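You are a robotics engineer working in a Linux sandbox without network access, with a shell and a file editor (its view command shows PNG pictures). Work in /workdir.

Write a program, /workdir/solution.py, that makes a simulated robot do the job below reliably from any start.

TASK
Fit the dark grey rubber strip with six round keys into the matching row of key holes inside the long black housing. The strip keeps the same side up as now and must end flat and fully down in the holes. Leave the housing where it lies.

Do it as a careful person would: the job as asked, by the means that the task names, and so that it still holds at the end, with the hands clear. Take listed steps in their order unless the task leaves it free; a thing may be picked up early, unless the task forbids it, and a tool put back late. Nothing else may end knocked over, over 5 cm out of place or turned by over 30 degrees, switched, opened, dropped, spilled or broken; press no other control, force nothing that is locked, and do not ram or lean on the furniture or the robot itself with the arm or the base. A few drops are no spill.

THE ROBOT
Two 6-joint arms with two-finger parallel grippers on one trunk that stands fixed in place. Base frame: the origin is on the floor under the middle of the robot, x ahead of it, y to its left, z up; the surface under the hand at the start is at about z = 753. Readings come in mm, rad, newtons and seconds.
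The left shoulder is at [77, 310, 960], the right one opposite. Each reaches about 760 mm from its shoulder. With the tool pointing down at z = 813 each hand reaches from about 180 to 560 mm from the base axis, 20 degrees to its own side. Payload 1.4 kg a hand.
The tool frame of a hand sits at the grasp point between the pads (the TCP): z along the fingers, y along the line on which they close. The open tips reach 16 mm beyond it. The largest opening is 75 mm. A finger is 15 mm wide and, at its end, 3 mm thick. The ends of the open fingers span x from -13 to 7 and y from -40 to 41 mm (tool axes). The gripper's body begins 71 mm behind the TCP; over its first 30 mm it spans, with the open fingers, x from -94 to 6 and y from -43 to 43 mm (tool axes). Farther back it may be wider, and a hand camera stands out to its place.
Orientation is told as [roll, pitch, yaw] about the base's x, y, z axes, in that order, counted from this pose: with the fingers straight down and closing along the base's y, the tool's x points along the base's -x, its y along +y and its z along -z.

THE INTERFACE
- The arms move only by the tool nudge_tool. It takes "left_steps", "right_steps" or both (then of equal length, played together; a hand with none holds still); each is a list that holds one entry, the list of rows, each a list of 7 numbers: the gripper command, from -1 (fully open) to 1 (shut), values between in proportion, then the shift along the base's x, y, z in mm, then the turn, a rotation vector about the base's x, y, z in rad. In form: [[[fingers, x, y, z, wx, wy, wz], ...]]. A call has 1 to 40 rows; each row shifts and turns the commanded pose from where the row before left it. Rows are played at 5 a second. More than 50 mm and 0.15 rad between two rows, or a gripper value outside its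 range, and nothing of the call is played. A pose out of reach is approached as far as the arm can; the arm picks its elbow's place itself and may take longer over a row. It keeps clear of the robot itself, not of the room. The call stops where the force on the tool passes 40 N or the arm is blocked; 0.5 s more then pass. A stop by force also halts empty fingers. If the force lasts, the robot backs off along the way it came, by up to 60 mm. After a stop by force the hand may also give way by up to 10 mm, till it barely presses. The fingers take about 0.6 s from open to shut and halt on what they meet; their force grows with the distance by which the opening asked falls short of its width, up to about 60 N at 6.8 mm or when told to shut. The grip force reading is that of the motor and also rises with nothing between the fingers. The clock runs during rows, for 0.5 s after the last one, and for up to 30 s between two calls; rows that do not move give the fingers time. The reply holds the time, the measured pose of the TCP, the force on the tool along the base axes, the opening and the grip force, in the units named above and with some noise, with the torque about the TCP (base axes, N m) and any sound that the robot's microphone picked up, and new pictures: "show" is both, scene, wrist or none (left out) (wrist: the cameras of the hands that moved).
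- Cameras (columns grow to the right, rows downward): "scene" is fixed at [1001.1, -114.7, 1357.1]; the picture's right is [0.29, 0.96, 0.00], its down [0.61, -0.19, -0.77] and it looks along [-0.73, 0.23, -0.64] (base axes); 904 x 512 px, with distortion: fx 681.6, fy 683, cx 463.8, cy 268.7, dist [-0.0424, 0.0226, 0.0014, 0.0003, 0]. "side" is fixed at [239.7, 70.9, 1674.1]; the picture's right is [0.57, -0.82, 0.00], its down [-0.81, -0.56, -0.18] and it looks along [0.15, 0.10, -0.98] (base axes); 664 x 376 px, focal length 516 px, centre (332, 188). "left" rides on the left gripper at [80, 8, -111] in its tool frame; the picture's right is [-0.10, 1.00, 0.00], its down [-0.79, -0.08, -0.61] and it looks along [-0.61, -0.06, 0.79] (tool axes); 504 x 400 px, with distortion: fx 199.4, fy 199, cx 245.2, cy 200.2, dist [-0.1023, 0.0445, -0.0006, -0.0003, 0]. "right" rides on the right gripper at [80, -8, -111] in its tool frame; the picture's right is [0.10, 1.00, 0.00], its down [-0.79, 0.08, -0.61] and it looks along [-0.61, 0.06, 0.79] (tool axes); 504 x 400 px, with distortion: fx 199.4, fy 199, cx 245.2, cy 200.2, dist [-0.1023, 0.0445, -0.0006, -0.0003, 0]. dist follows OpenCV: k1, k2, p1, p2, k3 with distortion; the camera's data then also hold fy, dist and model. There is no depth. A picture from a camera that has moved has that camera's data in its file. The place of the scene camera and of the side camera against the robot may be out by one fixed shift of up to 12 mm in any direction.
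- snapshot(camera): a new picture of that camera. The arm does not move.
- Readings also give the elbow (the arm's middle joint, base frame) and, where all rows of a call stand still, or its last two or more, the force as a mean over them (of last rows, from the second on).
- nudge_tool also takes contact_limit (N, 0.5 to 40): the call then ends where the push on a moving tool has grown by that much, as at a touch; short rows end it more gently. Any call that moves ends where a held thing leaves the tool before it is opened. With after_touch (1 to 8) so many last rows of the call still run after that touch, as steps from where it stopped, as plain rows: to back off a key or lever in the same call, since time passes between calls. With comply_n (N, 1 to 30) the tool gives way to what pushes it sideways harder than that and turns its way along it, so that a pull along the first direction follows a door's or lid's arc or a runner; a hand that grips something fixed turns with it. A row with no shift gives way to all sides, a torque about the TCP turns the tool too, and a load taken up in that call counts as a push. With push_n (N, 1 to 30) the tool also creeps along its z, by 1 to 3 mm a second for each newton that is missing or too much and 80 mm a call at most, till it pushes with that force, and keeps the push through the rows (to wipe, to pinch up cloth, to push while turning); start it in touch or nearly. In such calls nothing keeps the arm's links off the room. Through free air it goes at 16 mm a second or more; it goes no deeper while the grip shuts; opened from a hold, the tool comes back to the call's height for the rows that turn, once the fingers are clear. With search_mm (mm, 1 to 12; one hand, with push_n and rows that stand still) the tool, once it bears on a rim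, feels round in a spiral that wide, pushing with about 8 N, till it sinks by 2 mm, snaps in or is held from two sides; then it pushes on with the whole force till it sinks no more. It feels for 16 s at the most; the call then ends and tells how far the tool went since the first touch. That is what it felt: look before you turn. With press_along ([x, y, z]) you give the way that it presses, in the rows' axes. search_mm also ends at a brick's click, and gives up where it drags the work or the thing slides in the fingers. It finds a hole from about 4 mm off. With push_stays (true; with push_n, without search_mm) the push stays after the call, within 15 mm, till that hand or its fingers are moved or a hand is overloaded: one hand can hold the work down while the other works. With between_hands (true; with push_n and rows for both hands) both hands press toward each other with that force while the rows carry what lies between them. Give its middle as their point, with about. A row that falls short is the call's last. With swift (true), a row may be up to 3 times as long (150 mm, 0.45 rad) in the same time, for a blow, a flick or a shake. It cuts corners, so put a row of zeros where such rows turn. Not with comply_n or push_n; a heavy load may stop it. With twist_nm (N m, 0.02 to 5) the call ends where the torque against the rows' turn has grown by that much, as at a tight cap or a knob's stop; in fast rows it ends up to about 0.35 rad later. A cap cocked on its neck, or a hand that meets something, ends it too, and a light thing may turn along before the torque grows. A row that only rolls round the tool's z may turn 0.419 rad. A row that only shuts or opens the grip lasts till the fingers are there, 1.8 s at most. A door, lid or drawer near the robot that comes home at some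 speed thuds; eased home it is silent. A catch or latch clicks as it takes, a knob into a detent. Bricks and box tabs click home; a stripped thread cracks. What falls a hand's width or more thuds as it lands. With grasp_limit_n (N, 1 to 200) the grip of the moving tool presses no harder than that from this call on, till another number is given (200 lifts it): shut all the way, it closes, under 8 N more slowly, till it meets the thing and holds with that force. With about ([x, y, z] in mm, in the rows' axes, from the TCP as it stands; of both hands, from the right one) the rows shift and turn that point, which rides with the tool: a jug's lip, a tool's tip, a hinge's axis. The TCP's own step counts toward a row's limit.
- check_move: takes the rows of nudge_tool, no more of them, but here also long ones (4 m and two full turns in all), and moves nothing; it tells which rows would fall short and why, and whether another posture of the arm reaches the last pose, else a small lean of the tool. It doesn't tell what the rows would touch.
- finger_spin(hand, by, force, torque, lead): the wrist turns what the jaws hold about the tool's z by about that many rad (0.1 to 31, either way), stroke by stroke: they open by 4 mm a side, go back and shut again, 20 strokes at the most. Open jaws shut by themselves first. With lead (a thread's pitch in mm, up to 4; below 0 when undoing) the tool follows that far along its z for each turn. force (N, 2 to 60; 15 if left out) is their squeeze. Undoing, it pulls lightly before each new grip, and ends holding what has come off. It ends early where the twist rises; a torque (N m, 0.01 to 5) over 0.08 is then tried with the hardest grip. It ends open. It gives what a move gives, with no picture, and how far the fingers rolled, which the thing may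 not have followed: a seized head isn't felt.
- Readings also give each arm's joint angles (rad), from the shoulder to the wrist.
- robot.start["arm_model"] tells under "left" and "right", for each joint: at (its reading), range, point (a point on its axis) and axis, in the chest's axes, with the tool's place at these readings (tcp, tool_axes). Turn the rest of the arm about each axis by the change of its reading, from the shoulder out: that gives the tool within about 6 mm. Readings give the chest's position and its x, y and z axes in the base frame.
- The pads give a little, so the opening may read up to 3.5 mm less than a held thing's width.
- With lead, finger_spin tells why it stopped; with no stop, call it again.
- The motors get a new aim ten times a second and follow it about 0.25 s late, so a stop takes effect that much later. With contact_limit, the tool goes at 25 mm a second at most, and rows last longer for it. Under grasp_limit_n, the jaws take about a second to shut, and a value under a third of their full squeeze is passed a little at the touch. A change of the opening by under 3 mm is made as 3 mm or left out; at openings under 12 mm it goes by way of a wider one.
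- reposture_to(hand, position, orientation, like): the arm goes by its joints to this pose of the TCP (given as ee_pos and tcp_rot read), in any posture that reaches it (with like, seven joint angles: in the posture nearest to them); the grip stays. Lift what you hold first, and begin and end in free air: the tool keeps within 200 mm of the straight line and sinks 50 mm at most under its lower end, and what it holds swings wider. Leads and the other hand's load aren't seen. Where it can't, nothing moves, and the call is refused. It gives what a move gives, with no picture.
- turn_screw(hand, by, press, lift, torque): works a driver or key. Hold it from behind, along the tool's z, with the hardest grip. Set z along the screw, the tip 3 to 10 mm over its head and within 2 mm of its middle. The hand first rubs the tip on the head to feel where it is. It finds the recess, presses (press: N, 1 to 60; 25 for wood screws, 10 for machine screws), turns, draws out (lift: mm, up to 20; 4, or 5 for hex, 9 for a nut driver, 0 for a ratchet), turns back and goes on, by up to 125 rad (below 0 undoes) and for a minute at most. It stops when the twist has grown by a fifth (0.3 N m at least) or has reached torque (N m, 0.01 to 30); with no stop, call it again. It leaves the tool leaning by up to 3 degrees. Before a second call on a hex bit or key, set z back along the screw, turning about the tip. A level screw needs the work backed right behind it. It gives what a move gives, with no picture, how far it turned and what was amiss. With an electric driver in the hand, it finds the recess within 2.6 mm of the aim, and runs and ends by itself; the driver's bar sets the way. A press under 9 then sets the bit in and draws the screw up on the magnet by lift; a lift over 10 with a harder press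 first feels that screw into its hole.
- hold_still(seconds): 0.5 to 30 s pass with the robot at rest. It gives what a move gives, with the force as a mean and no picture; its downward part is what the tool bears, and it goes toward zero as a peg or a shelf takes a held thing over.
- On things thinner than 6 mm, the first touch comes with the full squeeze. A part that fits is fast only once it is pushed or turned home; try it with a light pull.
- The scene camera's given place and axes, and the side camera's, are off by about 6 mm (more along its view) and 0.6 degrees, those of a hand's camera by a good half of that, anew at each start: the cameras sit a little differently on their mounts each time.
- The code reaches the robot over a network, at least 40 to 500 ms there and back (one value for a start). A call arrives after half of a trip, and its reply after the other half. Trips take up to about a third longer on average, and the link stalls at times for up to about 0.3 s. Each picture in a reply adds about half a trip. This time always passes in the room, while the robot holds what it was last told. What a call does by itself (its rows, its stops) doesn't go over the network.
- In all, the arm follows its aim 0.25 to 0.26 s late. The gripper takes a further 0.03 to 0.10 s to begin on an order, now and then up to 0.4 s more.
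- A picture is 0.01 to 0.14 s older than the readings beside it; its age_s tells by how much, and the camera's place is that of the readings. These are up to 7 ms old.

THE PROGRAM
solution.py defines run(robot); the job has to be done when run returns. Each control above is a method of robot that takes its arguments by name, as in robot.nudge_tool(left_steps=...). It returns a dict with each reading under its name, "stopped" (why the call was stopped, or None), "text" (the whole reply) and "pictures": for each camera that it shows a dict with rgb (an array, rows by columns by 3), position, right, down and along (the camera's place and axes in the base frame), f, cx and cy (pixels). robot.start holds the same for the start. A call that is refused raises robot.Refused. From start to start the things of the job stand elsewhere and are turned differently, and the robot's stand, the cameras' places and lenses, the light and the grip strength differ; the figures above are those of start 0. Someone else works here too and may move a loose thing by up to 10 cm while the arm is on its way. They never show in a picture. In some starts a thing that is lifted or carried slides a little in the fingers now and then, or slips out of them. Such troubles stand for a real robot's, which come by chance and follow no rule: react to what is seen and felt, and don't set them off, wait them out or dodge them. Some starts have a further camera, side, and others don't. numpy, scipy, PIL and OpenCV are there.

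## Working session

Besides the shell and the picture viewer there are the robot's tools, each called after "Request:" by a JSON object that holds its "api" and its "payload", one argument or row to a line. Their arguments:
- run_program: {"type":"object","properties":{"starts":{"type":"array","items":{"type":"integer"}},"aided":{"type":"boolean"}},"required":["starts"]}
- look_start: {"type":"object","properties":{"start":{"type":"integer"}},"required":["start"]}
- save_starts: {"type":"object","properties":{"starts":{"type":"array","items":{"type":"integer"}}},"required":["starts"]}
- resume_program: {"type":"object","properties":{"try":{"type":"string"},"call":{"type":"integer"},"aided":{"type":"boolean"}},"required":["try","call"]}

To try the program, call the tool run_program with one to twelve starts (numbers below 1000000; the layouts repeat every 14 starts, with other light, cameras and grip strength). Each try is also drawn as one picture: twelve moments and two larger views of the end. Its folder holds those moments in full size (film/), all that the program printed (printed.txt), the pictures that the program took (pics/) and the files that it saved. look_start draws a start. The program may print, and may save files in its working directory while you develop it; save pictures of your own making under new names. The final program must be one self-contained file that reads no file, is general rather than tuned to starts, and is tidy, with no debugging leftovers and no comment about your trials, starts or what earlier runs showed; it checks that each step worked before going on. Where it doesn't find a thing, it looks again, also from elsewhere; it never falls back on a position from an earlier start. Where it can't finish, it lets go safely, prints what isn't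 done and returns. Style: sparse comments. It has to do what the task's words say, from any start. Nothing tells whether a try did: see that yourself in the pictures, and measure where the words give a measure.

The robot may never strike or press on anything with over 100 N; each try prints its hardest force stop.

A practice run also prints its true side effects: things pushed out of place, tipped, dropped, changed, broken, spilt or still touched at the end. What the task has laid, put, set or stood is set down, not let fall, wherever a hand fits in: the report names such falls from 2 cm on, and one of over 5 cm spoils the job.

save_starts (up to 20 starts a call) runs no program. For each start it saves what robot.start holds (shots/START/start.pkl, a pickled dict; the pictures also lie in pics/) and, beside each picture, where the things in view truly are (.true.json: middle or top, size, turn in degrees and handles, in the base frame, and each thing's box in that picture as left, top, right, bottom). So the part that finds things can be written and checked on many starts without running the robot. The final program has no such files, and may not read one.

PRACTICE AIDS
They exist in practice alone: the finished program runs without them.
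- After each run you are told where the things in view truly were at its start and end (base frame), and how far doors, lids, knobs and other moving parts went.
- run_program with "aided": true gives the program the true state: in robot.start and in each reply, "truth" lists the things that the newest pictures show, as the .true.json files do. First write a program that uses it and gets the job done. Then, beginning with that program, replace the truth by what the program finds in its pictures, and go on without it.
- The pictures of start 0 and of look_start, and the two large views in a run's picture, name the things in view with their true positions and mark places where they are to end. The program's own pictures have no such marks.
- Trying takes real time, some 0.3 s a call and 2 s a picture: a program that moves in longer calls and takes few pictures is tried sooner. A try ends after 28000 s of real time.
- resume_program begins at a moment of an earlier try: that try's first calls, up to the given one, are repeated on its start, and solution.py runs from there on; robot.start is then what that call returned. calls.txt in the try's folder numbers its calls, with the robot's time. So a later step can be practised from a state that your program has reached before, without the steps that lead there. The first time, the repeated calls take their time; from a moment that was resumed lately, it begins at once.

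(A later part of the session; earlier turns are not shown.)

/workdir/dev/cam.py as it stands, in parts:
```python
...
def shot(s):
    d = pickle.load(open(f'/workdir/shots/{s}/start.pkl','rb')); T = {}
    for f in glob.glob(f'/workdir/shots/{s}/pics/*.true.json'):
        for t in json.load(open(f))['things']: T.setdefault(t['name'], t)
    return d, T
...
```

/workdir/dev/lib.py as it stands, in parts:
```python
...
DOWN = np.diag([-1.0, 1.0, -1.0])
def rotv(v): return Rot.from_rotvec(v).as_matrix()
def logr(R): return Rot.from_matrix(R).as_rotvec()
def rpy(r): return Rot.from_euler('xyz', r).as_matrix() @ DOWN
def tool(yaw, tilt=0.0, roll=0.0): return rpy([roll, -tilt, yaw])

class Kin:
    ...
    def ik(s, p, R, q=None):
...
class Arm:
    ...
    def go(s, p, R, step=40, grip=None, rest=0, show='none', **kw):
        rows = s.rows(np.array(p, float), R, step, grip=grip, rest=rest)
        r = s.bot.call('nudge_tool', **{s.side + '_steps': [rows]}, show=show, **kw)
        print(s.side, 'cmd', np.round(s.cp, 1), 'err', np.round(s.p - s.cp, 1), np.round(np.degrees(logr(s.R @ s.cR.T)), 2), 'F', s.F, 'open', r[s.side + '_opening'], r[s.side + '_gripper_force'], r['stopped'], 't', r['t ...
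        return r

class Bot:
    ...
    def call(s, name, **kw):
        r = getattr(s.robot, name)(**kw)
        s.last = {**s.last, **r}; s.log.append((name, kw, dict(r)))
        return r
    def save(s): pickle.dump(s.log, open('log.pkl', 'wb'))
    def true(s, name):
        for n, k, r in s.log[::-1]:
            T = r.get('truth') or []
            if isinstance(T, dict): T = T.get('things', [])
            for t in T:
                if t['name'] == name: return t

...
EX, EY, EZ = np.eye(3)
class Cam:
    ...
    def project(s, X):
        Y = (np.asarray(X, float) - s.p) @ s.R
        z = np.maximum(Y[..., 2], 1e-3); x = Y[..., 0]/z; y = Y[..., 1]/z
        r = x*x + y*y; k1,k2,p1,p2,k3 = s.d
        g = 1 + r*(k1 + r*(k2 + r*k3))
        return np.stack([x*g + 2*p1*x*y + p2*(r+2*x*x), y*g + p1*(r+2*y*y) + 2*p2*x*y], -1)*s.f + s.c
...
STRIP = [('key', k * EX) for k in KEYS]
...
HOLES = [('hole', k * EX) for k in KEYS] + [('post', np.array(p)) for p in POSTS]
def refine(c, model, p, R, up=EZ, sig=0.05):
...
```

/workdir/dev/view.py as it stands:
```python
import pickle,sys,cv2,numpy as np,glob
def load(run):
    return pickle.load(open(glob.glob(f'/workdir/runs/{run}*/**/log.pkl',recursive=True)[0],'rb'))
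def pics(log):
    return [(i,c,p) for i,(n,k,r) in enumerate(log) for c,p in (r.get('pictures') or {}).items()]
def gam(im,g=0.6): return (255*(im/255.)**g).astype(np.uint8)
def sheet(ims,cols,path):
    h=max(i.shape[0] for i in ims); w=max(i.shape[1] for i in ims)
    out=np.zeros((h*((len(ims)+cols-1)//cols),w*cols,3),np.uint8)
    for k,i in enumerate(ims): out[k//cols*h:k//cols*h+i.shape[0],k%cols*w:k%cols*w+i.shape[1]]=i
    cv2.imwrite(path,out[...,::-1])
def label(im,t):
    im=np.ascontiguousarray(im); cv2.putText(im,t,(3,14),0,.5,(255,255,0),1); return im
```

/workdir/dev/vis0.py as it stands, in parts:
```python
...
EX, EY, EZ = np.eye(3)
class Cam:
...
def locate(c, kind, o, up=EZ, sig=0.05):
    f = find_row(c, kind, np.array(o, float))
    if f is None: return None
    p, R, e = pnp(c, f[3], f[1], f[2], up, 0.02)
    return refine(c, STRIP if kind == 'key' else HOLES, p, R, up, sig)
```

```bash
cd /workdir/dev; cat >> base.py <<'EOF'

def settle(A, p, R, n=4, tol=0.7, **kw):
    for i in range(n):
        e = p - A.p; w = logr(R @ A.R.T)
        if i and np.linalg.norm(e) < tol and np.linalg.norm(w) < 0.006: break
        A.go(A.cp + e, rotv(w) @ A.cR, **kw)
def snap(b, cam):
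    r = b.call('snapshot', camera=cam)
    return Cam(r['pictures'][cam])
def eul(R): return np.degrees(Rot.from_matrix(R).as_euler('xyz'))
def yaw_of(R, ref=0.0):
    y = np.arctan2(R[1, 0], R[0, 0]); return ref + (y - ref + np.pi / 2) % np.pi - np.pi / 2
EOF
cat base.py vis0.py > lib.py
cat > e3.py <<'EOF'

def run(robot):
    np.set_printoptions(precision=2, suppress=True, linewidth=200)
    b = Bot(robot)
    try:
        S = b.true('silicone key strip')
        s = np.array(S['centre']); sy = np.radians((S['yaw'] + 90) % 180 - 90)
        L, R = b.left, b.right
        R.go([300, -250, 950], tool(0))
        L.go([s[0], s[1], 850], tool(sy), rest=2)
        L.go([s[0], s[1], 805], tool(sy), rest=2, grip=0.1)
        f = locate(snap(b, 'left'), 'key', s + 10 * EZ); print(f[0], eul(f[1]))
        Q = tool(yaw_of(f[1]))
        settle(L, np.r_[f[0][:2], 790], Q)
        f = locate(snap(b, 'left'), 'key', s + 10 * EZ); print(f[0], eul(f[1]), 'in tool', L.R.T @ (f[0] - L.p))
        r = L.go(L.cp - 40 * EZ, L.cR, step=2, contact_limit=5); print(r['text'][:300])
        f = locate(snap(b, 'left'), 'key', s + 10 * EZ); print(f[0], eul(f[1]), 'in tool', L.R.T @ (f[0] - L.p), L.p)
        snap(b, 'scene')
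        for i in range(8):
            L.go(L.cp + 2 * EZ, L.cR); print(L.p)
            if i == 0: z0 = L.p[2]
            if L.p[2] > z0 + 2: break
        f = locate(snap(b, 'left'), 'key', s + 10 * EZ); print(f[0], eul(f[1]), 'in tool', L.R.T @ (f[0] - L.p), L.p)
        L.go(L.cp, L.cR, grip=1, rest=8, grasp_limit_n=10, show='wrist')
        L.go(L.cp + 40 * EZ, L.cR, step=8, show='both')
        L.go(np.array([400, 20, 900]), tool(0), step=20, show='both')
        for p, Q in [([380, -110, 915], tool(1.1, 0.8)), ([380, -90, 880], tool(1.1, 0.9)), ([380, -90, 860], tool(1.1, 1.0))]:
            R.go(p, Q, show='wrist', rest=2)
    finally:
        b.save()
EOF
cat lib.py e3.py > ../solution.py; python3 -c "
from lib import *
d=pickle.load(open('../shots/2/start.pkl','rb')); k=Kin(d,'right')
for p, Q in [([380, -110, 915], tool(1.1, 0.8)), ([380, -90, 880], tool(1.1, 0.9)), ([380, -90, 860], tool(1.1, 1.0))]: print(k.ik(np.array(p),Q))"
```

```text
(array([ 0.37774647,  0.02084491,  2.21076575,  0.25223152,  1.07659394,
       -0.55064504]), np.float64(0.005361613792794558))
(array([ 0.40848195,  0.09450933,  2.36286873, -0.08626004,  1.04760549,
       -0.47537623]), np.float64(0.0013944229902080074))
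(array([ 0.37916059,  0.15588022,  2.4838436 , -0.36171718,  0.98185053,
       -0.44326228]), np.float64(0.03756354754744257))
```

Request:
{"api": "run_program", "payload": {
  "starts": [2],
  "aided": true
}}

```text
start 2: the program ran to its end; ended at 29 s after 24 calls; force stops 0; side effects: none; picture: runs/006_start2/film.png
truly, at the start (base frame, mm): silicone key strip middle [392.0, 53.0, 757.0], turned -49.0 degrees; key holes top [392.0, -78.0, 755.0], turned 4.0 degrees; inspection stamp middle [350.0, 185.0, 792.0], turned 0.0 degrees; ink pad middle [485.0, 192.0, 761.0], turned -90.0 degrees; panel housing middle [394.0, -99.0, 768.0], turned 4.0 degrees; lot card middle [316.0, -250.0, 761.0], turned -90.0 degrees; key strip tray middle [440.0, -250.0, 771.0], turned -92.0 degrees; circuit board middle [364.0, -407.0, 793.0], turned -135.0 degrees; circuit board middle [411.0, -396.0, 765.0], turned -149.0 degrees; circuit board middle [379.0, -399.0, 766.0], turned -105.0 degrees; circuit board middle [366.0, -426.0, 783.0], turned -93.0 degrees; circuit board middle [423.0, -404.0, 784.0], turned -115.0 degrees; circuit board middle [446.0, -401.0, 772.0], turned 94.0 degrees; green tested bin middle [650.0, 20.0, 783.0], turned -91.0 degrees; circuit board middle [651.0, 20.0, 762.0], turned -3.0 degrees; circuit board middle [393.0, -449.0, 774.0], turned -126.0 degrees
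truly, at the end (base frame, mm): silicone key strip middle [392.0, 53.0, 757.0], turned -49.0 degrees; key holes top [392.0, -78.0, 755.0], turned 4.0 degrees; panel housing middle [394.0, -99.0, 768.0], turned 4.0 degrees; key strip tray middle [440.0, -250.0, 771.0], turned -92.0 degrees; lot card middle [316.0, -250.0, 761.0], turned -90.0 degrees; inspection stamp middle [350.0, 185.0, 792.0], turned 0.0 degrees; ink pad middle [485.0, 192.0, 761.0], turned -90.0 degrees; red reject bin middle [650.0, -105.0, 783.0], turned -89.0 degrees; circuit board middle [649.0, -106.0, 762.0], turned 3.0 degrees; green tested bin middle [650.0, 20.0, 783.0], turned -91.0 degrees; circuit board middle [651.0, 20.0, 762.0], turned -3.0 degrees; circuit board middle [411.0, -396.0, 765.0], turned -149.0 degrees; circuit board middle [446.0, -401.0, 772.0], turned 94.0 degrees; circuit board middle [364.0, -407.0, 793.0], turned -135.0 degrees; circuit board middle [379.0, -399.0, 766.0], turned -105.0 degrees; circuit board middle [423.0, -404.0, 784.0], turned -115.0 degrees

left cmd [380.8  49.6 784. ] err [ 1.8 -0.5  3.2] [-0.38 -0.27 -0.1 ] F [ 3.5 -2.7 -0.2] open 33.4 0.0 None t 7.2
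left cmd [382.6  49.3 786.8] err [-0.1  0.8  0.2] [-0.07  0.16  0.02] F [-5.1  3.3  0.8] open 33.4 0.1 None t 8.1
left cmd [384.6  48.  789.8] err [-2.2  1.3 -2.3] [0.32 0.51 0.13] F [-0.1  0.6 -0.7] open 33.4 0.0 None t 8.9
[383.47  48.56 772.07] [  0.04   2.26 131.69] in tool [-1.4   0.3  15.42]
left cmd [384.6  48.  749.8] err [-1.6  1.  37.6] [0.15 0.35 0.13] F [ 1.  -0.5  0. ] open 33.4 0.0 stopped in row 3 (left hand): the force on the tool changed by as much as was asked; the commanded pose now lies on the row's line, as far along as the tool got t 10.3
time_s: 10.3
left_ee_pos: [383.0, 49.0, 787.4]
left_tcp_rot: [0.0, 0.005, -0.841]
left_force: [1.0, -0.5, 0.0]
left_torque: [0.02, 0.03, -0.02]
left_opening: 33.4
left_gripper_force: 0.0
left_joint angles: [0.677, 0.876, 0.0, 1.351, 0.92, 1.571, -0.164]
left_elbow: [233.0, 160.1, 1129.0]
right_ee_po
[383.97  48.6  772.02] [ -0.03  -2.04 -48.27] in tool [-1.02  0.46 15.38] [383.   49.  787.4]
left cmd [384.6  48.  751.8] err [-1.9  1.  35.7] [0.15 0.35 0.13] F [ 0.3  1.  -1.2] open 33.4 0.2 None t 11.6
[382.7  49.  787.5]
left cmd [384.6  48.  753.8] err [-2.1  1.2 33.9] [0.23 0.43 0.13] F [-0.8  0.6 -0.2] open 33.4 0.1 None t 12.5
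[382.5  49.2 787.7]
left cmd [384.6  48.  755.8] err [-2.5  2.1 32.6] [0.37 0.71 0.13] F [-1.3  1.5 -0.4] open 33.4 0.0 None t 13.3
[382.1  50.1 788.4]
left cmd [384.6  48.  757.8] err [-2.9  2.2 31.4] [0.46 0.78 0.13] F [-1.9  2.9 -1.4] open 33.4 0.1 None t 14.1
[381.7  50.2 789.2]
left cmd [384.6  48.  759.8] err [-3.2  2.8 30.4] [0.58 0.9  0.13] F [ 2.5 -2.3 -2.7] open 33.4 0.0 None t 15.0
[381.4  50.8 790.2]
[383.51  49.3  772.64] [ -0.03  -2.15 -48.33] in tool [-2.82  0.61 17.51] [381.4  50.8 790.2]
left cmd [384.6  48.  759.8] err [-1.3  1.9 33.2] [0.32 0.51 0.02] F [ 1.9 -1.9 -1.6] open 0.0 41.2 None t 19.3
left cmd [384.6  48.  799.8] err [-3.1  3.7 28.7] [0.7  0.85 0.02] F [-1.8  0.8 -1.9] open 0.0 41.7 None t 21.0
left cmd [400.  20. 900.] err [ 0.  -0.6 38.4] [-0.57 -0.8  -0.29] F [-7.1  5.4 -3.1] open 0.0 42.0 None t 23.1
right cmd [ 380. -110.  915.] err [ 2.5 -1.   5.3] [-0.55  0.19 -1.  ] F [-0.4  0.3  1.5] open 75.0 0.0 None t 26.5
right cmd [380. -90. 880.] err [ 4.7 -1.   5.4] [-0.62  0.04 -0.37] F [0.1 0.  1.6] open 75.0 0.0 None t 28.0
right cmd [380. -90. 860.] err [3.2 1.4 4.5] [-0.58 -0.13 -0.12] F [0.3 0.1 2. ] open 75.0 0.2 None t 29.4
```

```bash
cd /workdir/dev; cat > t2.py <<'EOF'
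from lib import *; from view import *
from cam import shot
np.set_printoptions(precision=2,suppress=True,linewidth=200)
ims=[]
def crop(r,side,t):
    c=Cam(r['pictures'][side]); p=np.array(r[side+'_ee_pos']); R=rpy(r[side+'_tcp_rot']); w=r[side+'_opening']/2
    im=cv2.resize(gam(c.rgb[140:230,160:330]),None,fx=3,fy=3,interpolation=cv2.INTER_CUBIC)
    for y in (-w,w):
        for x,col in ((7,(255,0,0)),(-3,(255,255,0)),(-13,(0,0,255))):
            uv=(c.project(p+R@[x,y,16])-[160,140]+.5)*3; cv2.circle(im,(int(uv[0]),int(uv[1])),2,col,-1)
    print(t,R.T@(c.p-p))
    return label(im,t)
for s in range(6):
    d,T=shot(s); ims.append(crop(d,'left',f'{s}'))
L=load('006'); last={}
for i,(n,k,r) in enumerate(L):
    last={**last,**r}
    if i and 'left' in r.get('pictures',{}): ims.append(crop(last,'left',f'{i}'))
sheet(ims[:12],3,'/tmp/a.png')
print([k for k in L[4][2]])
EOF
python3 t2.py
```

```text
0 [  79.96    7.82 -111.32]
1 [  80.36    8.48 -111.22]
2 [  80.47    7.17 -111.32]
3 [  81.04    7.44 -111.18]
4 [  79.68    8.62 -111.24]
5 [  81.32    7.68 -111.32]
4 [  80.1     7.7  -111.47]
9 [  80.04    7.64 -111.38]
11 [  79.6     7.78 -111.2 ]
18 [  79.94    7.33 -111.27]
19 [  79.7     7.43 -111.29]
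20 [  79.59    7.64 -111.19]
21 [  80.39    7.08 -111.31]
['stopped', 'text', 'taken', 'truth', 'pictures']
```

View /tmp/a.png

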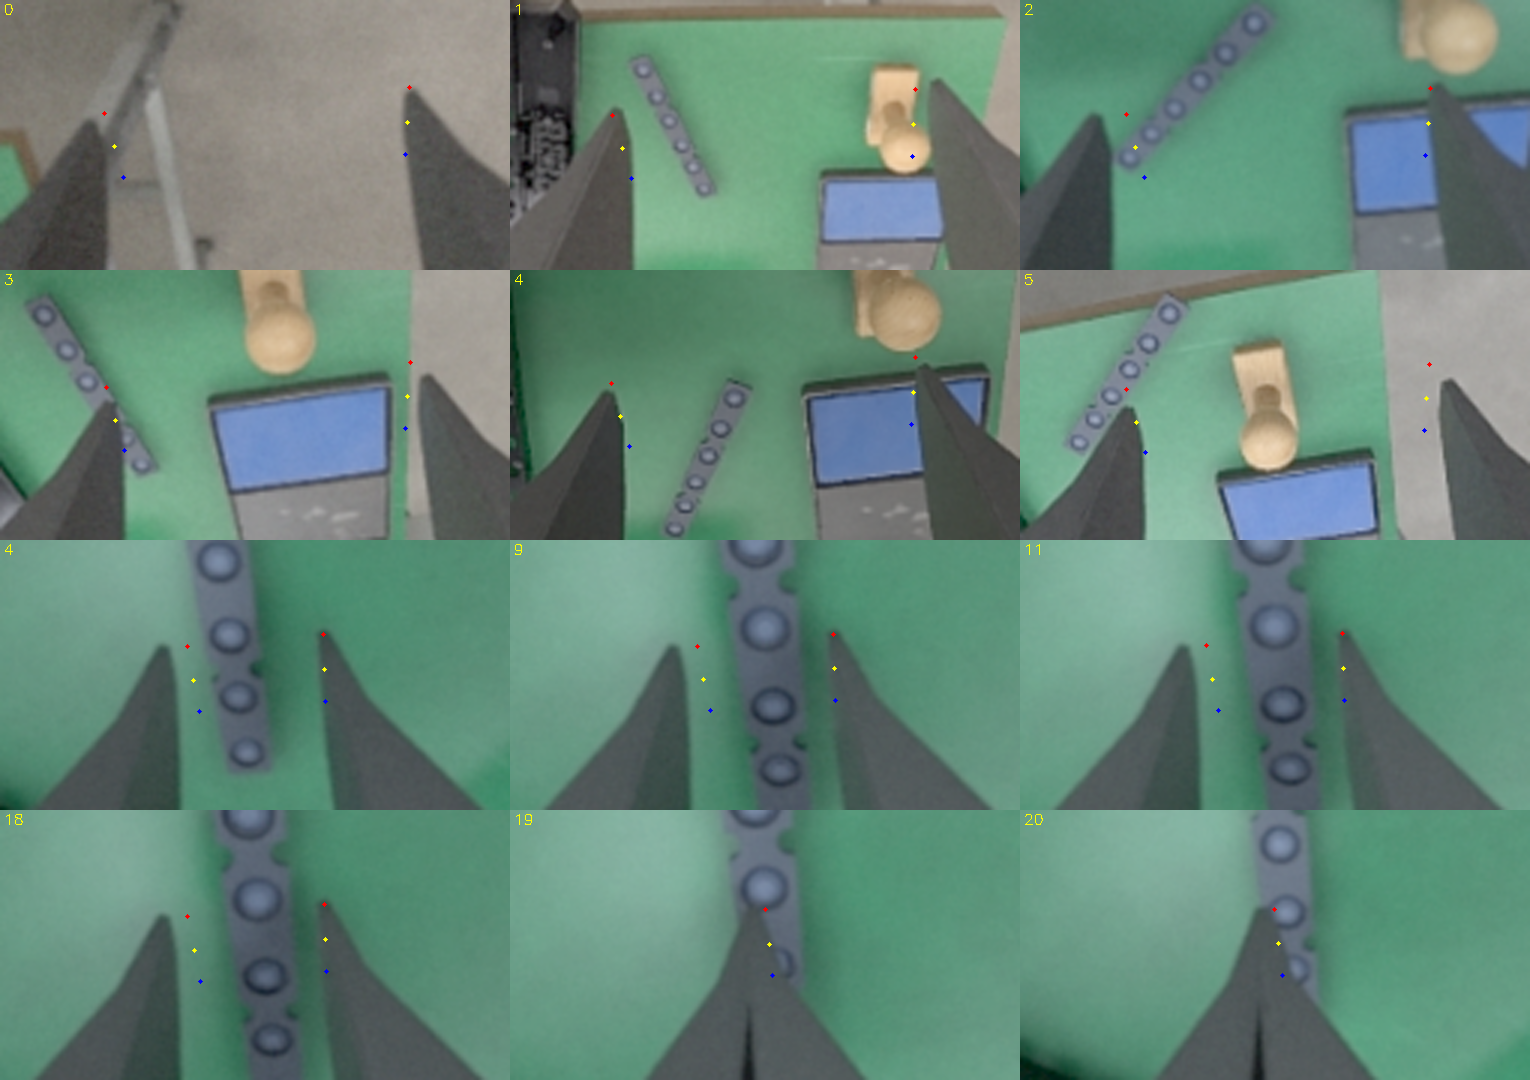

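```bash
cd /workdir/dev; python3 - <<'EOF'
s=open('e3.py').read()
a=s.index("        r = L.go(L.cp - 40"); b=s.index("        f = locate(snap(b, 'left'), 'key', s + 10 * EZ); print(f[0], eul(f[1]), 'in tool', L.R.T @ (f[0] - L.p), L.p)")
s=s[:a]+'''        for i in range(20):
            r = L.go(L.cp - 2 * EZ, L.cR); print('   ', L.p, r['left_torque'])
            if L.p[2] - L.cp[2] > 13: break
'''+s[b:]
s=s.replace("for i in range(8):\n            L.go(L.cp + 2","for i in range(14):\n            L.go(L.cp + 2")
s=s.replace("settle(L, np.r_[f[0][:2], 790], Q)","settle(L, np.r_[f[0][:2], 790] + Q @ [0, 2, 0], Q, 2)")
s=s.replace("if L.p[2] > z0 + 2","if L.p[2] > z0 + 2.5")
open('e3.py','w').write(s)
EOF
cat lib.py e3.py > ../solution.py
```

```text
(no output)
```

Request:
{"api": "run_program", "payload": {
  "starts": [2],
  "aided": true
}}

```text
start 2: the program ran to its end; ended at 44 s after 42 calls; force stops 0; side effects: keys is still touched; picture: runs/007_start2/film.png
truly, at the start (base frame, mm): silicone key strip middle [392.0, 53.0, 757.0], turned -49.0 degrees; key holes top [392.0, -78.0, 755.0], turned 4.0 degrees; inspection stamp middle [350.0, 185.0, 792.0], turned 0.0 degrees; ink pad middle [485.0, 192.0, 761.0], turned -90.0 degrees; panel housing middle [394.0, -99.0, 768.0], turned 4.0 degrees; lot card middle [316.0, -250.0, 761.0], turned -90.0 degrees; key strip tray middle [440.0, -250.0, 771.0], turned -92.0 degrees; circuit board middle [364.0, -407.0, 793.0], turned -135.0 degrees; circuit board middle [411.0, -396.0, 765.0], turned -149.0 degrees; circuit board middle [379.0, -399.0, 766.0], turned -105.0 degrees; circuit board middle [366.0, -426.0, 783.0], turned -93.0 degrees; circuit board middle [423.0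, -404.0, 784.0], turned -115.0 degrees; circuit board middle [446.0, -401.0, 772.0], turned 94.0 degrees; green tested bin middle [650.0, 20.0, 783.0], turned -91.0 degrees; circuit board middle [651.0, 20.0, 762.0], turned -3.0 degrees; circuit board middle [393.0, -449.0, 774.0], turned -126.0 degrees
truly, at the end (base frame, mm): silicone key strip middle [410.0, 25.0, 881.0], turned -2.0 degrees; key holes top [392.0, -78.0, 755.0], turned 4.0 degrees; panel housing middle [394.0, -99.0, 768.0], turned 4.0 degrees; key strip tray middle [440.0, -250.0, 771.0], turned -92.0 degrees; inspection stamp middle [350.0, 185.0, 792.0], turned 0.0 degrees; lot card middle [316.0, -250.0, 761.0], turned -90.0 degrees; ink pad middle [485.0, 192.0, 761.0], turned -90.0 degrees; green tested bin middle [650.0, 20.0, 783.0], turned -91.0 degrees; red reject bin middle [650.0, -105.0, 783.0], turned -89.0 degrees; circuit board middle [649.0, -106.0, 762.0], turned 3.0 degrees; circuit board middle [651.0, 20.0, 762.0], turned -3.0 degrees; circuit board middle [411.0, -396.0, 765.0], turned -149.0 degrees; circuit board middle [446.0, -401.0, 772.0], turned 94.0 degrees; circuit board middle [364.0, -407.0, 793.0], turned -135.0 degrees; circuit board middle [379.0, -399.0, 766.0], turned -105.0 degrees; tester mains plug middle [645.0, 238.0, 819.0], turned 0.0 degrees
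 [-0.02, -0.03, -0.03]
[383.28  48.41 770.99] [  0.02   1.78 131.74] in tool [ 1.18 -2.05 -0.29] [385.6  48.9 770.7]
left cmd [383.   50.5 758. ] err [ 2.8 -1.5 13. ] [-0.43 -0.55  0.04] F [ 1.4 -0.8  5.3] open 33.3 0.0 None t 20.5
[385.8  49.  771. ]
left cmd [383.   50.5 760. ] err [ 2.7 -1.5 11. ] [-0.43 -0.55  0.04] F [-0.3 -0.6  4.7] open 33.3 0.0 None t 21.3
[385.7  49.  771. ]
left cmd [383.   50.5 762. ] err [ 2.6 -1.7  9.3] [-0.43 -0.55  0.04] F [ 1.9 -0.5  3.2] open 33.3 0.0 None t 22.1
[385.6  48.8 771.3]
left cmd [383.   50.5 764. ] err [ 2.4 -1.6  7.4] [-0.43 -0.55  0.04] F [ 0.7 -1.4  3.2] open 33.4 0.2 None t 23.0
[385.4  48.9 771.4]
left cmd [383.   50.5 766. ] err [ 2.4 -1.5  5.5] [-0.43 -0.55  0.04] F [ 1.4 -0.1  2.4] open 33.4 0.2 None t 23.8
[385.4  49.  771.5]
left cmd [383.   50.5 768. ] err [ 2.4 -1.5  3.8] [-0.35 -0.47  0.04] F [ 2.2 -0.6  0.5] open 33.4 0.6 None t 24.6
[385.4  49.  771.8]
left cmd [383.   50.5 770. ] err [ 1.8 -1.5  1.6] [-0.26 -0.39 -0.07] F [ 0.6  0.4 -0.6] open 33.4 0.0 None t 25.5
[384.8  49.  771.6]
left cmd [383.   50.5 772. ] err [0.9 0.3 0.1] [-0.08 -0.08 -0.01] F [-4.9  3.8  1.1] open 33.4 0.1 None t 26.4
[383.9  50.8 772.1]
left cmd [383.   50.5 774. ] err [ 0.1  0.4 -1.5] [0.09 0.07 0.04] F [-0.2  0.5 -0.6] open 33.4 0.0 None t 27.3
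[383.1  50.9 772.5]
left cmd [383.   50.5 776. ] err [-1.6  1.5 -3. ] [0.31 0.43 0.05] F [-1.9  0.6 -1.4] open 33.4 0.0 None t 28.1
[381.4  52.  773. ]
left cmd [383.   50.5 778. ] err [-1.7  2.  -4.5] [0.48 0.5  0.05] F [-3.3  3.1 -0.5] open 33.4 0.1 None t 28.9
[381.3  52.5 773.5]
left cmd [383.   50.5 780. ] err [-2.4  2.7 -5.9] [0.61 0.69 0.05] F [ 0.4  1.1 -2.4] open 33.4 0.0 None t 29.8
[380.6  53.2 774.1]
[383.12  48.84 772.2 ] [ -0.02  -1.81 -48.31] in tool [-4.98 -1.02  1.76] [380.6  53.2 774.1]
left cmd [383.   50.5 780. ] err [-1.4  2.2 -4. ] [0.47 0.42 0.04] F [ 1.  -0.5  0. ] open 15.6 11.3 None t 33.7
left cmd [383.   50.5 820. ] err [-2.9  3.1 -8. ] [ 0.78  0.77 -0.07] F [ 0.3 -0.1 -1.4] open 15.6 11.5 None t 35.4
left cmd [400.  20. 900.] err [-1.3 -1.1 -1.5] [-0.17 -0.23 -0.52] F [ 7.1 -4.6  1.3] open 15.6 11.0 None t 37.7
right cmd [ 380. -110.  915.] err [ 2.4 -2.2  4. ] [-0.32 -0.37 -0.72] F [ 0.8 -0.5  1.5] open 75.0 0.1 None t 41.1
right cmd [380. -90. 880.] err [ 3.7 -2.2  4.1] [-0.34 -0.67 -0.54] F [ 0.2 -0.8  2. ] open 75.0 0.0 None t 42.6
right cmd [380. -90. 860.] err [ 2.1 -0.6  2.3] [-0.23 -0.47  0.15] F [-0.5  0.2  2.3] open 75.0 0.2 None t 43.9
```

```bash
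cd /workdir/dev; sed -n 8,36p ../runs/007_start2/printed.txt | sed 's/left cmd//; s/open.*//' | paste - - | cut -c1-170; python3 -c "
from view import *
L=load('007'); P=pics(L)
def z(im,x0,y0,x1,y1,f): return cv2.resize(gam(im[y0:y1,x0:x1],.55),None,fx=f,fy=f,interpolation=cv2.INTER_CUBIC)
sheet([label(gam(p['rgb']),f'{i}{c}') for i,c,p in P if c in('left','right')][-6:],3,'/tmp/a.png')
"
```

```text
 [383.   50.5 782. ] err [ 1.8 -0.2  5.8] [-0.3  -0.27 -0.36] F [-4.6  3.4  1.7] 	    [384.8  50.3 787.8] [-0.03, 0.03, -0.05]
 [383.   50.5 780. ] err [ 1.9 -0.3  6. ] [-0.3  -0.27 -0.36] F [-1.1  1.5  1.4] 	    [384.9  50.2 786. ] [-0.02, 0.02, -0.05]
 [383.   50.5 778. ] err [ 2.6 -0.9  7. ] [-0.44 -0.54 -0.19] F [-1.9  0.5  1.9] 	    [385.6  49.6 785. ] [0.02, 0.06, -0.05]
 [383.   50.5 776. ] err [ 2.4 -1.4  6.6] [-0.43 -0.55 -0.07] F [ 1.4 -0.1  1.9] 	    [385.4  49.1 782.6] [0.02, 0.07, -0.03]
 [383.   50.5 774. ] err [ 2.6 -1.7  6.8] [-0.43 -0.55 -0.07] F [-0.5  0.8  1.5] 	    [385.6  48.8 780.8] [-0.01, 0.04, -0.02]
 [383.   50.5 772. ] err [ 2.3 -1.6  6.6] [-0.43 -0.55 -0.07] F [0.7 1.  1. ] 	    [385.3  48.9 778.6] [0.01, 0.05, -0.01]
 [383.   50.5 770. ] err [ 2.2 -1.6  6.6] [-0.35 -0.47 -0.07] F [-0.9  1.8  1.6] 	    [385.2  48.9 776.6] [-0.02, 0.03, -0.03]
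 [383.   50.5 768. ] err [ 3.1 -1.5  6.6] [-0.43 -0.55  0.04] F [-1.4  0.5  1.4] 	    [386.1  49.  774.6] [-0.01, 0.04, 0.0]
 [383.   50.5 766. ] err [ 2.1 -1.5  6.2] [-0.31 -0.43  0.04] F [-1.1  0.9  2. ] 	    [385.1  49.  772.2] [0.02, 0.03, -0.03]
 [383.   50.5 764. ] err [ 2.9 -1.   7. ] [-0.43 -0.55  0.04] F [-2.2  2.4  3.3] 	    [385.9  49.5 771. ] [-0.07, -0.03, 0.02]
 [383.   50.5 762. ] err [ 2.7 -1.4  8.9] [-0.43 -0.55  0.04] F [-2.   1.   4.1] 	    [385.7  49.1 770.9] [-0.03, -0.03, 0.0]
 [383.   50.5 760. ] err [ 2.4 -1.8 11. ] [-0.43 -0.55  0.04] F [-1.9  1.4  4.2] 	    [385.4  48.7 771. ] [-0.03, -0.02, -0.01]
 [383.   50.5 758. ] err [ 2.6 -1.5 12.8] [-0.43 -0.55  0.04] F [-4.2  2.4  5.7] 	    [385.6  49.  770.8] [-0.02, -0.03, -0.02]
 [383.   50.5 756. ] err [ 2.6 -1.6 14.7] [-0.43 -0.55  0.04] F [-2.7  2.3  5.4] 	    [385.6  48.9 770.7] [-0.02, -0.03, -0.03]
[383.28  48.41 770.99] [  0.02   1.78 131.74] in tool [ 1.18 -2.05 -0.29] [385.6  48.9 770.7]	
```

View /tmp/a.png

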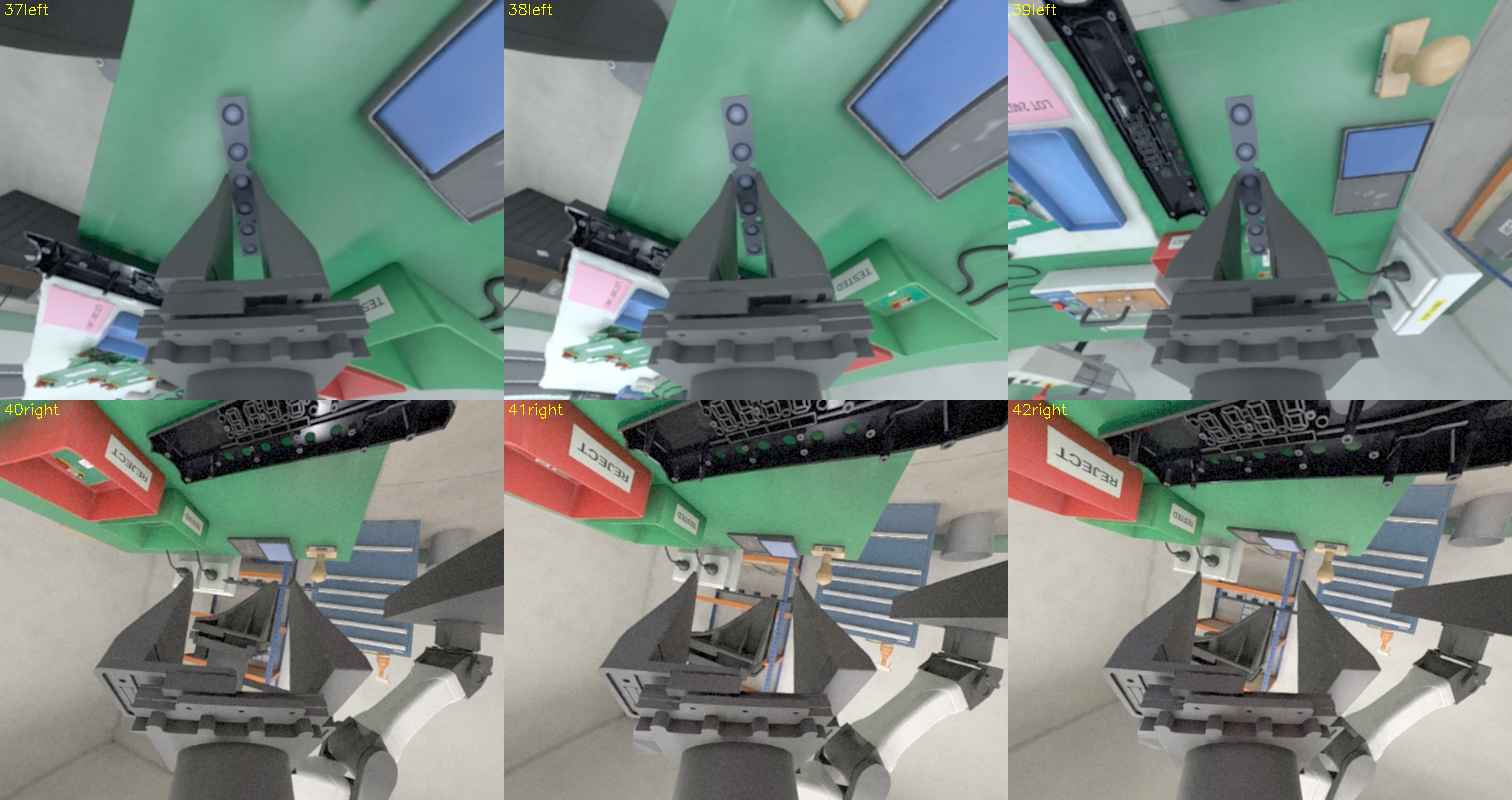

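```bash
cd /workdir/dev; python3 -c "
from view import *
L=load('007'); P={(i,c):p['rgb'] for i,c,p in pics(L)}
def z(im,x0,y0,x1,y1,f): return cv2.resize(gam(im[y0:y1,x0:x1],.55),None,fx=f,fy=f,interpolation=cv2.INTER_CUBIC)
sheet([z(P[41,'right'],180,165,300,285,6)[::-1],z(P[42,'right'],180,165,300,285,6)[::-1],z(P[38,'left'],200,85,290,265,4)],3,'/tmp/a.png')
"
```

```text
(no output)
```

View /tmp/a.png

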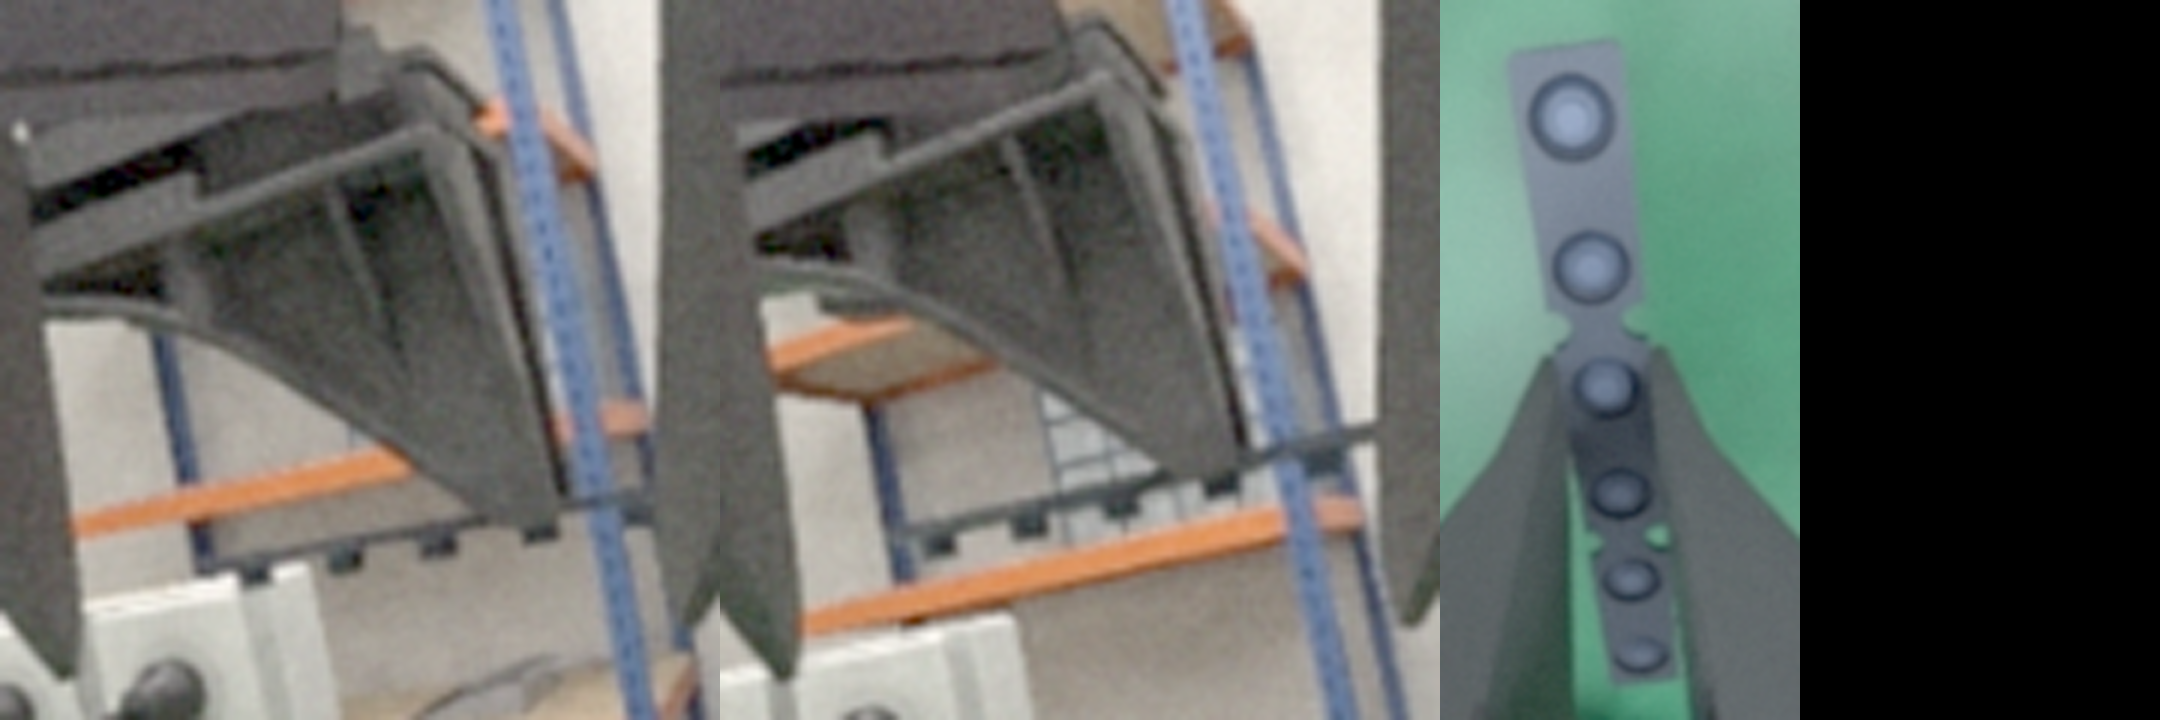

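```bash
cd /workdir/dev; cat > e4.py <<'EOF'

def held(c, A, guess):
    f = refine(c, STRIP, A.p + A.R @ guess[0], A.R @ guess[1], up=(A.R @ guess[1])[:, 2], sig=0.03)
    return f
def run(robot):
    np.set_printoptions(precision=2, suppress=True, linewidth=200)
    b = Bot(robot)
    try:
        H = b.true('key holes'); h = np.array(H['top']); hy = np.radians((H['yaw'] + 90) % 180 - 90)
        L, R = b.left, b.right; L.grip = 1
        R.go([300, -300, 950], tool(0))
        g = (np.array([-3.5, -1, 3.5]), DOWN @ rotv(EY * -0.035))
        Q = tool(hy, 0.0)
        L.go(np.r_[h[:2] + [0, 25], 830], Q, step=20)
        for k, (dy, dz) in enumerate([(25, 35), (25, 35), (-20, 35), (0, 35), (0, 20)]):
            c = snap(b, 'left')
            s = held(c, L, g); g = (L.R.T @ (s[0] - L.p), L.R.T @ s[1]); print('held', g[0], eul(DOWN @ g[1]), len(s[2]), s[3].std())
            f = locate(c, 'hole', h + 10 * EZ) if k == 0 else refine(c, HOLES, *F[:2])
            if f: 
                print('holes', f[0], eul(f[1]), len(f[2]), f[3].std())
                if len(f[2]) > 7: F = f
            if k == 0 and abs(eul(F[1])[2] - H['yaw']) > 90:
                F = refine(c, HOLES, F[0], F[1] @ rotv(EZ * np.pi))
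            print('rel', F[1].T @ (s[0] - F[0]), eul(F[1].T @ s[1]))
            x = F[1][:, 0]; w = np.cross(s[1][:, 0], x)
            Q = rotv(w) @ L.R
            p = F[0] + F[1] @ [0, dy, dz] - Q @ g[0]
            settle(L, p, Q, 3)
        c = snap(b, 'left'); snap(b, 'scene')
    finally:
        b.save()
EOF
cat lib.py e4.py > ../solution.py
```

```text
(no output)
```

Request:
{"api": "resume_program", "payload": {
  "try": "007_start2",
  "call": 39,
  "aided": true
}}

```text
start 2: the program ran to its end; ended at 54 s after 23 calls; force stops 0; side effects: keys is still touched; picture: runs/008_start2/film.png
truly, at the start (base frame, mm): silicone key strip middle [392.0, 53.0, 757.0], turned -49.0 degrees; key holes top [392.0, -78.0, 755.0], turned 4.0 degrees; inspection stamp middle [350.0, 185.0, 792.0], turned 0.0 degrees; ink pad middle [485.0, 192.0, 761.0], turned -90.0 degrees; panel housing middle [394.0, -99.0, 768.0], turned 4.0 degrees; lot card middle [316.0, -250.0, 761.0], turned -90.0 degrees; key strip tray middle [440.0, -250.0, 771.0], turned -92.0 degrees; circuit board middle [364.0, -407.0, 793.0], turned -135.0 degrees; circuit board middle [411.0, -396.0, 765.0], turned -149.0 degrees; circuit board middle [379.0, -399.0, 766.0], turned -105.0 degrees; circuit board middle [366.0, -426.0, 783.0], turned -93.0 degrees; circuit board middle [423.0, -404.0, 784.0], turned -115.0 degrees; circuit board middle [446.0, -401.0, 772.0], turned 94.0 degrees; green tested bin middle [650.0, 20.0, 783.0], turned -91.0 degrees; circuit board middle [651.0, 20.0, 762.0], turned -3.0 degrees; circuit board middle [393.0, -449.0, 774.0], turned -126.0 degrees
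truly, at the end (base frame, mm): silicone key strip middle [393.0, -77.0, 777.0], turned 4.0 degrees; key holes top [392.0, -78.0, 755.0], turned 4.0 degrees; panel housing middle [394.0, -99.0, 768.0], turned 4.0 degrees; key strip tray middle [440.0, -250.0, 771.0], turned -92.0 degrees; lot card middle [316.0, -250.0, 761.0], turned -90.0 degrees; circuit board middle [364.0, -407.0, 793.0], turned -135.0 degrees; circuit board middle [366.0, -426.0, 783.0], turned -93.0 degrees; circuit board middle [379.0, -399.0, 766.0], turned -105.0 degrees; circuit board middle [411.0, -396.0, 765.0], turned -149.0 degrees; circuit board middle [423.0, -404.0, 784.0], turned -115.0 degrees; circuit board middle [446.0, -401.0, 772.0], turned 94.0 degrees; circuit board middle [393.0, -449.0, 774.0], turned -126.0 degrees; inspection stamp middle [350.0, 185.0, 792.0], turned 0.0 degrees; red reject bin middle [650.0, -105.0, 783.0], turned -89.0 degrees; circuit board middle [402.0, -473.0, 776.0], turned -39.0 degrees; circuit board middle [428.0, -469.0, 774.0], turned -139.0 degrees
 830.] err [1.5 1.1 6.8] [-0.1  -0.18  0.41] F [-11.4  10.3   0.2] open 15.6 11.4 None t 40.6
held [-3.61 -2.61  2.82] [-0.02 -2.91  0.25] 6 0.10865554474720808
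holes [385.75 -92.29 770.48] [ 0.95 -1.96  5.22] 10 0.3727963955429992
rel [17.13 37.89 62.35] [-1.1  -1.13 -0.53]
left cmd [377.1 -66.9 801.9] err [2.9 0.6 5.6] [ 0.23 -0.3   0.38] F [-3.9  5.5  0.9] open 15.6 11.6 None t 41.9
left cmd [375.6 -66.4 803.2] err [ 0.3  3.  -4.7] [1.01 0.43 0.33] F [ 5.8 -5.7 -1. ] open 15.6 11.4 None t 42.7
left cmd [378.3 -68.8 813.4] err [ 0.9  2.1 -3.1] [0.87 0.33 0.48] F [ 4.8 -5.4 -0.5] open 15.6 12.1 None t 43.5
held [-3.22 -2.4   2.42] [-0.02 -2.87  0.23] 6 0.11331676184626023
holes [385.26 -93.37 770.46] [-1.38 -0.39  4.35] 6 0.358513522457637
rel [ 0.26 24.27 36.98] [-1.24 -0.05  0.13]
left cmd [378.  -68.  811.5] err [ 1.3  1.6 -2.3] [0.93 0.28 0.61] F [-0.8  0.5 -0.4] open 15.5 11.2 None t 44.6
left cmd [377.7 -67.5 810.6] err [ 1.7  1.2 -2.1] [0.92 0.29 0.85] F [ 5.  -4.4 -0.5] open 15.5 11.3 None t 45.5
held [-3.49 -2.37  2.65] [-0.01 -2.94  0.12] 6 0.08325698354480762
holes [385.45 -92.75 770.92] [-1.34  0.04  4.39] 6 0.3674388513035409
rel [ 0.69 24.66 34.92] [-1.24 -0.06  0.13]
left cmd [ 381.1 -112.1  809.9] err [ 0.2 25.7  3.7] [ 0.16 -0.24  0.6 ] F [-1.1  1.   0.1] open 15.5 11.2 None t 46.8
left cmd [ 382.6 -136.5  804.1] err [-1.1 49.6  9.5] [-0.6  -0.78  0.34] F [-1.   1.3  1.4] open 15.5 11.6 None t 47.6
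left cmd [ 383.9 -160.4  798.4] err [-3.  72.5 15.9] [-1.35 -1.43 -0.04] F [0.6 0.6 0.8] open 15.5 11.0 None t 48.4
held [-3.21 -2.47  2.25] [-0.01 -2.77  0.19] 6 0.1271374777139267
rel [ 0.16  2.95 41.57] [-2.06 -0.41 -0.27]
left cmd [ 384.2 -163.3  791.8] err [-4.  72.7 18.2] [-1.6  -1.64 -0.02] F [-0.7  1.2  1.4] open 15.5 10.9 None t 49.5
left cmd [ 385.2 -163.4  789.5] err [-5.  72.8 20.6] [-1.86 -1.84 -0.  ] F [-0.4  1.7  1.6] open 15.5 11.3 None t 50.3
left cmd [ 386.3 -163.5  787.1] err [-7.5 74.8 14.5] [-1.59 -1.53 -0.  ] F [ 0.7 -1.7  0.3] open 15.5 11.3 None t 51.2
held [-3.31 -2.65  2.55] [-0.02 -2.9   0.23] 6 0.10511296380919563
rel [-2.37  1.98 28.62] [-1.76  0.15  0.04]
left cmd [ 389.1 -165.1  778.5] err [-10.3  76.4  23. ] [-1.61 -1.38  0.03] F [ 0.8 -0.1  0.4] open 15.5 10.8 None t 52.2
left cmd [ 391.9 -166.7  770. ] err [-11.5  76.8  26.1] [-1.89 -1.43  0.19] F [-3.7  5.   0.6] open 15.5 11.5 None t 53.1
left cmd [ 393.1 -167.1  767. ] err [-12.6  77.1  29.2] [-2.17 -1.59  0.34] F [-3.   4.1  0.6] open 15.5 11.0 None t 53.9
```

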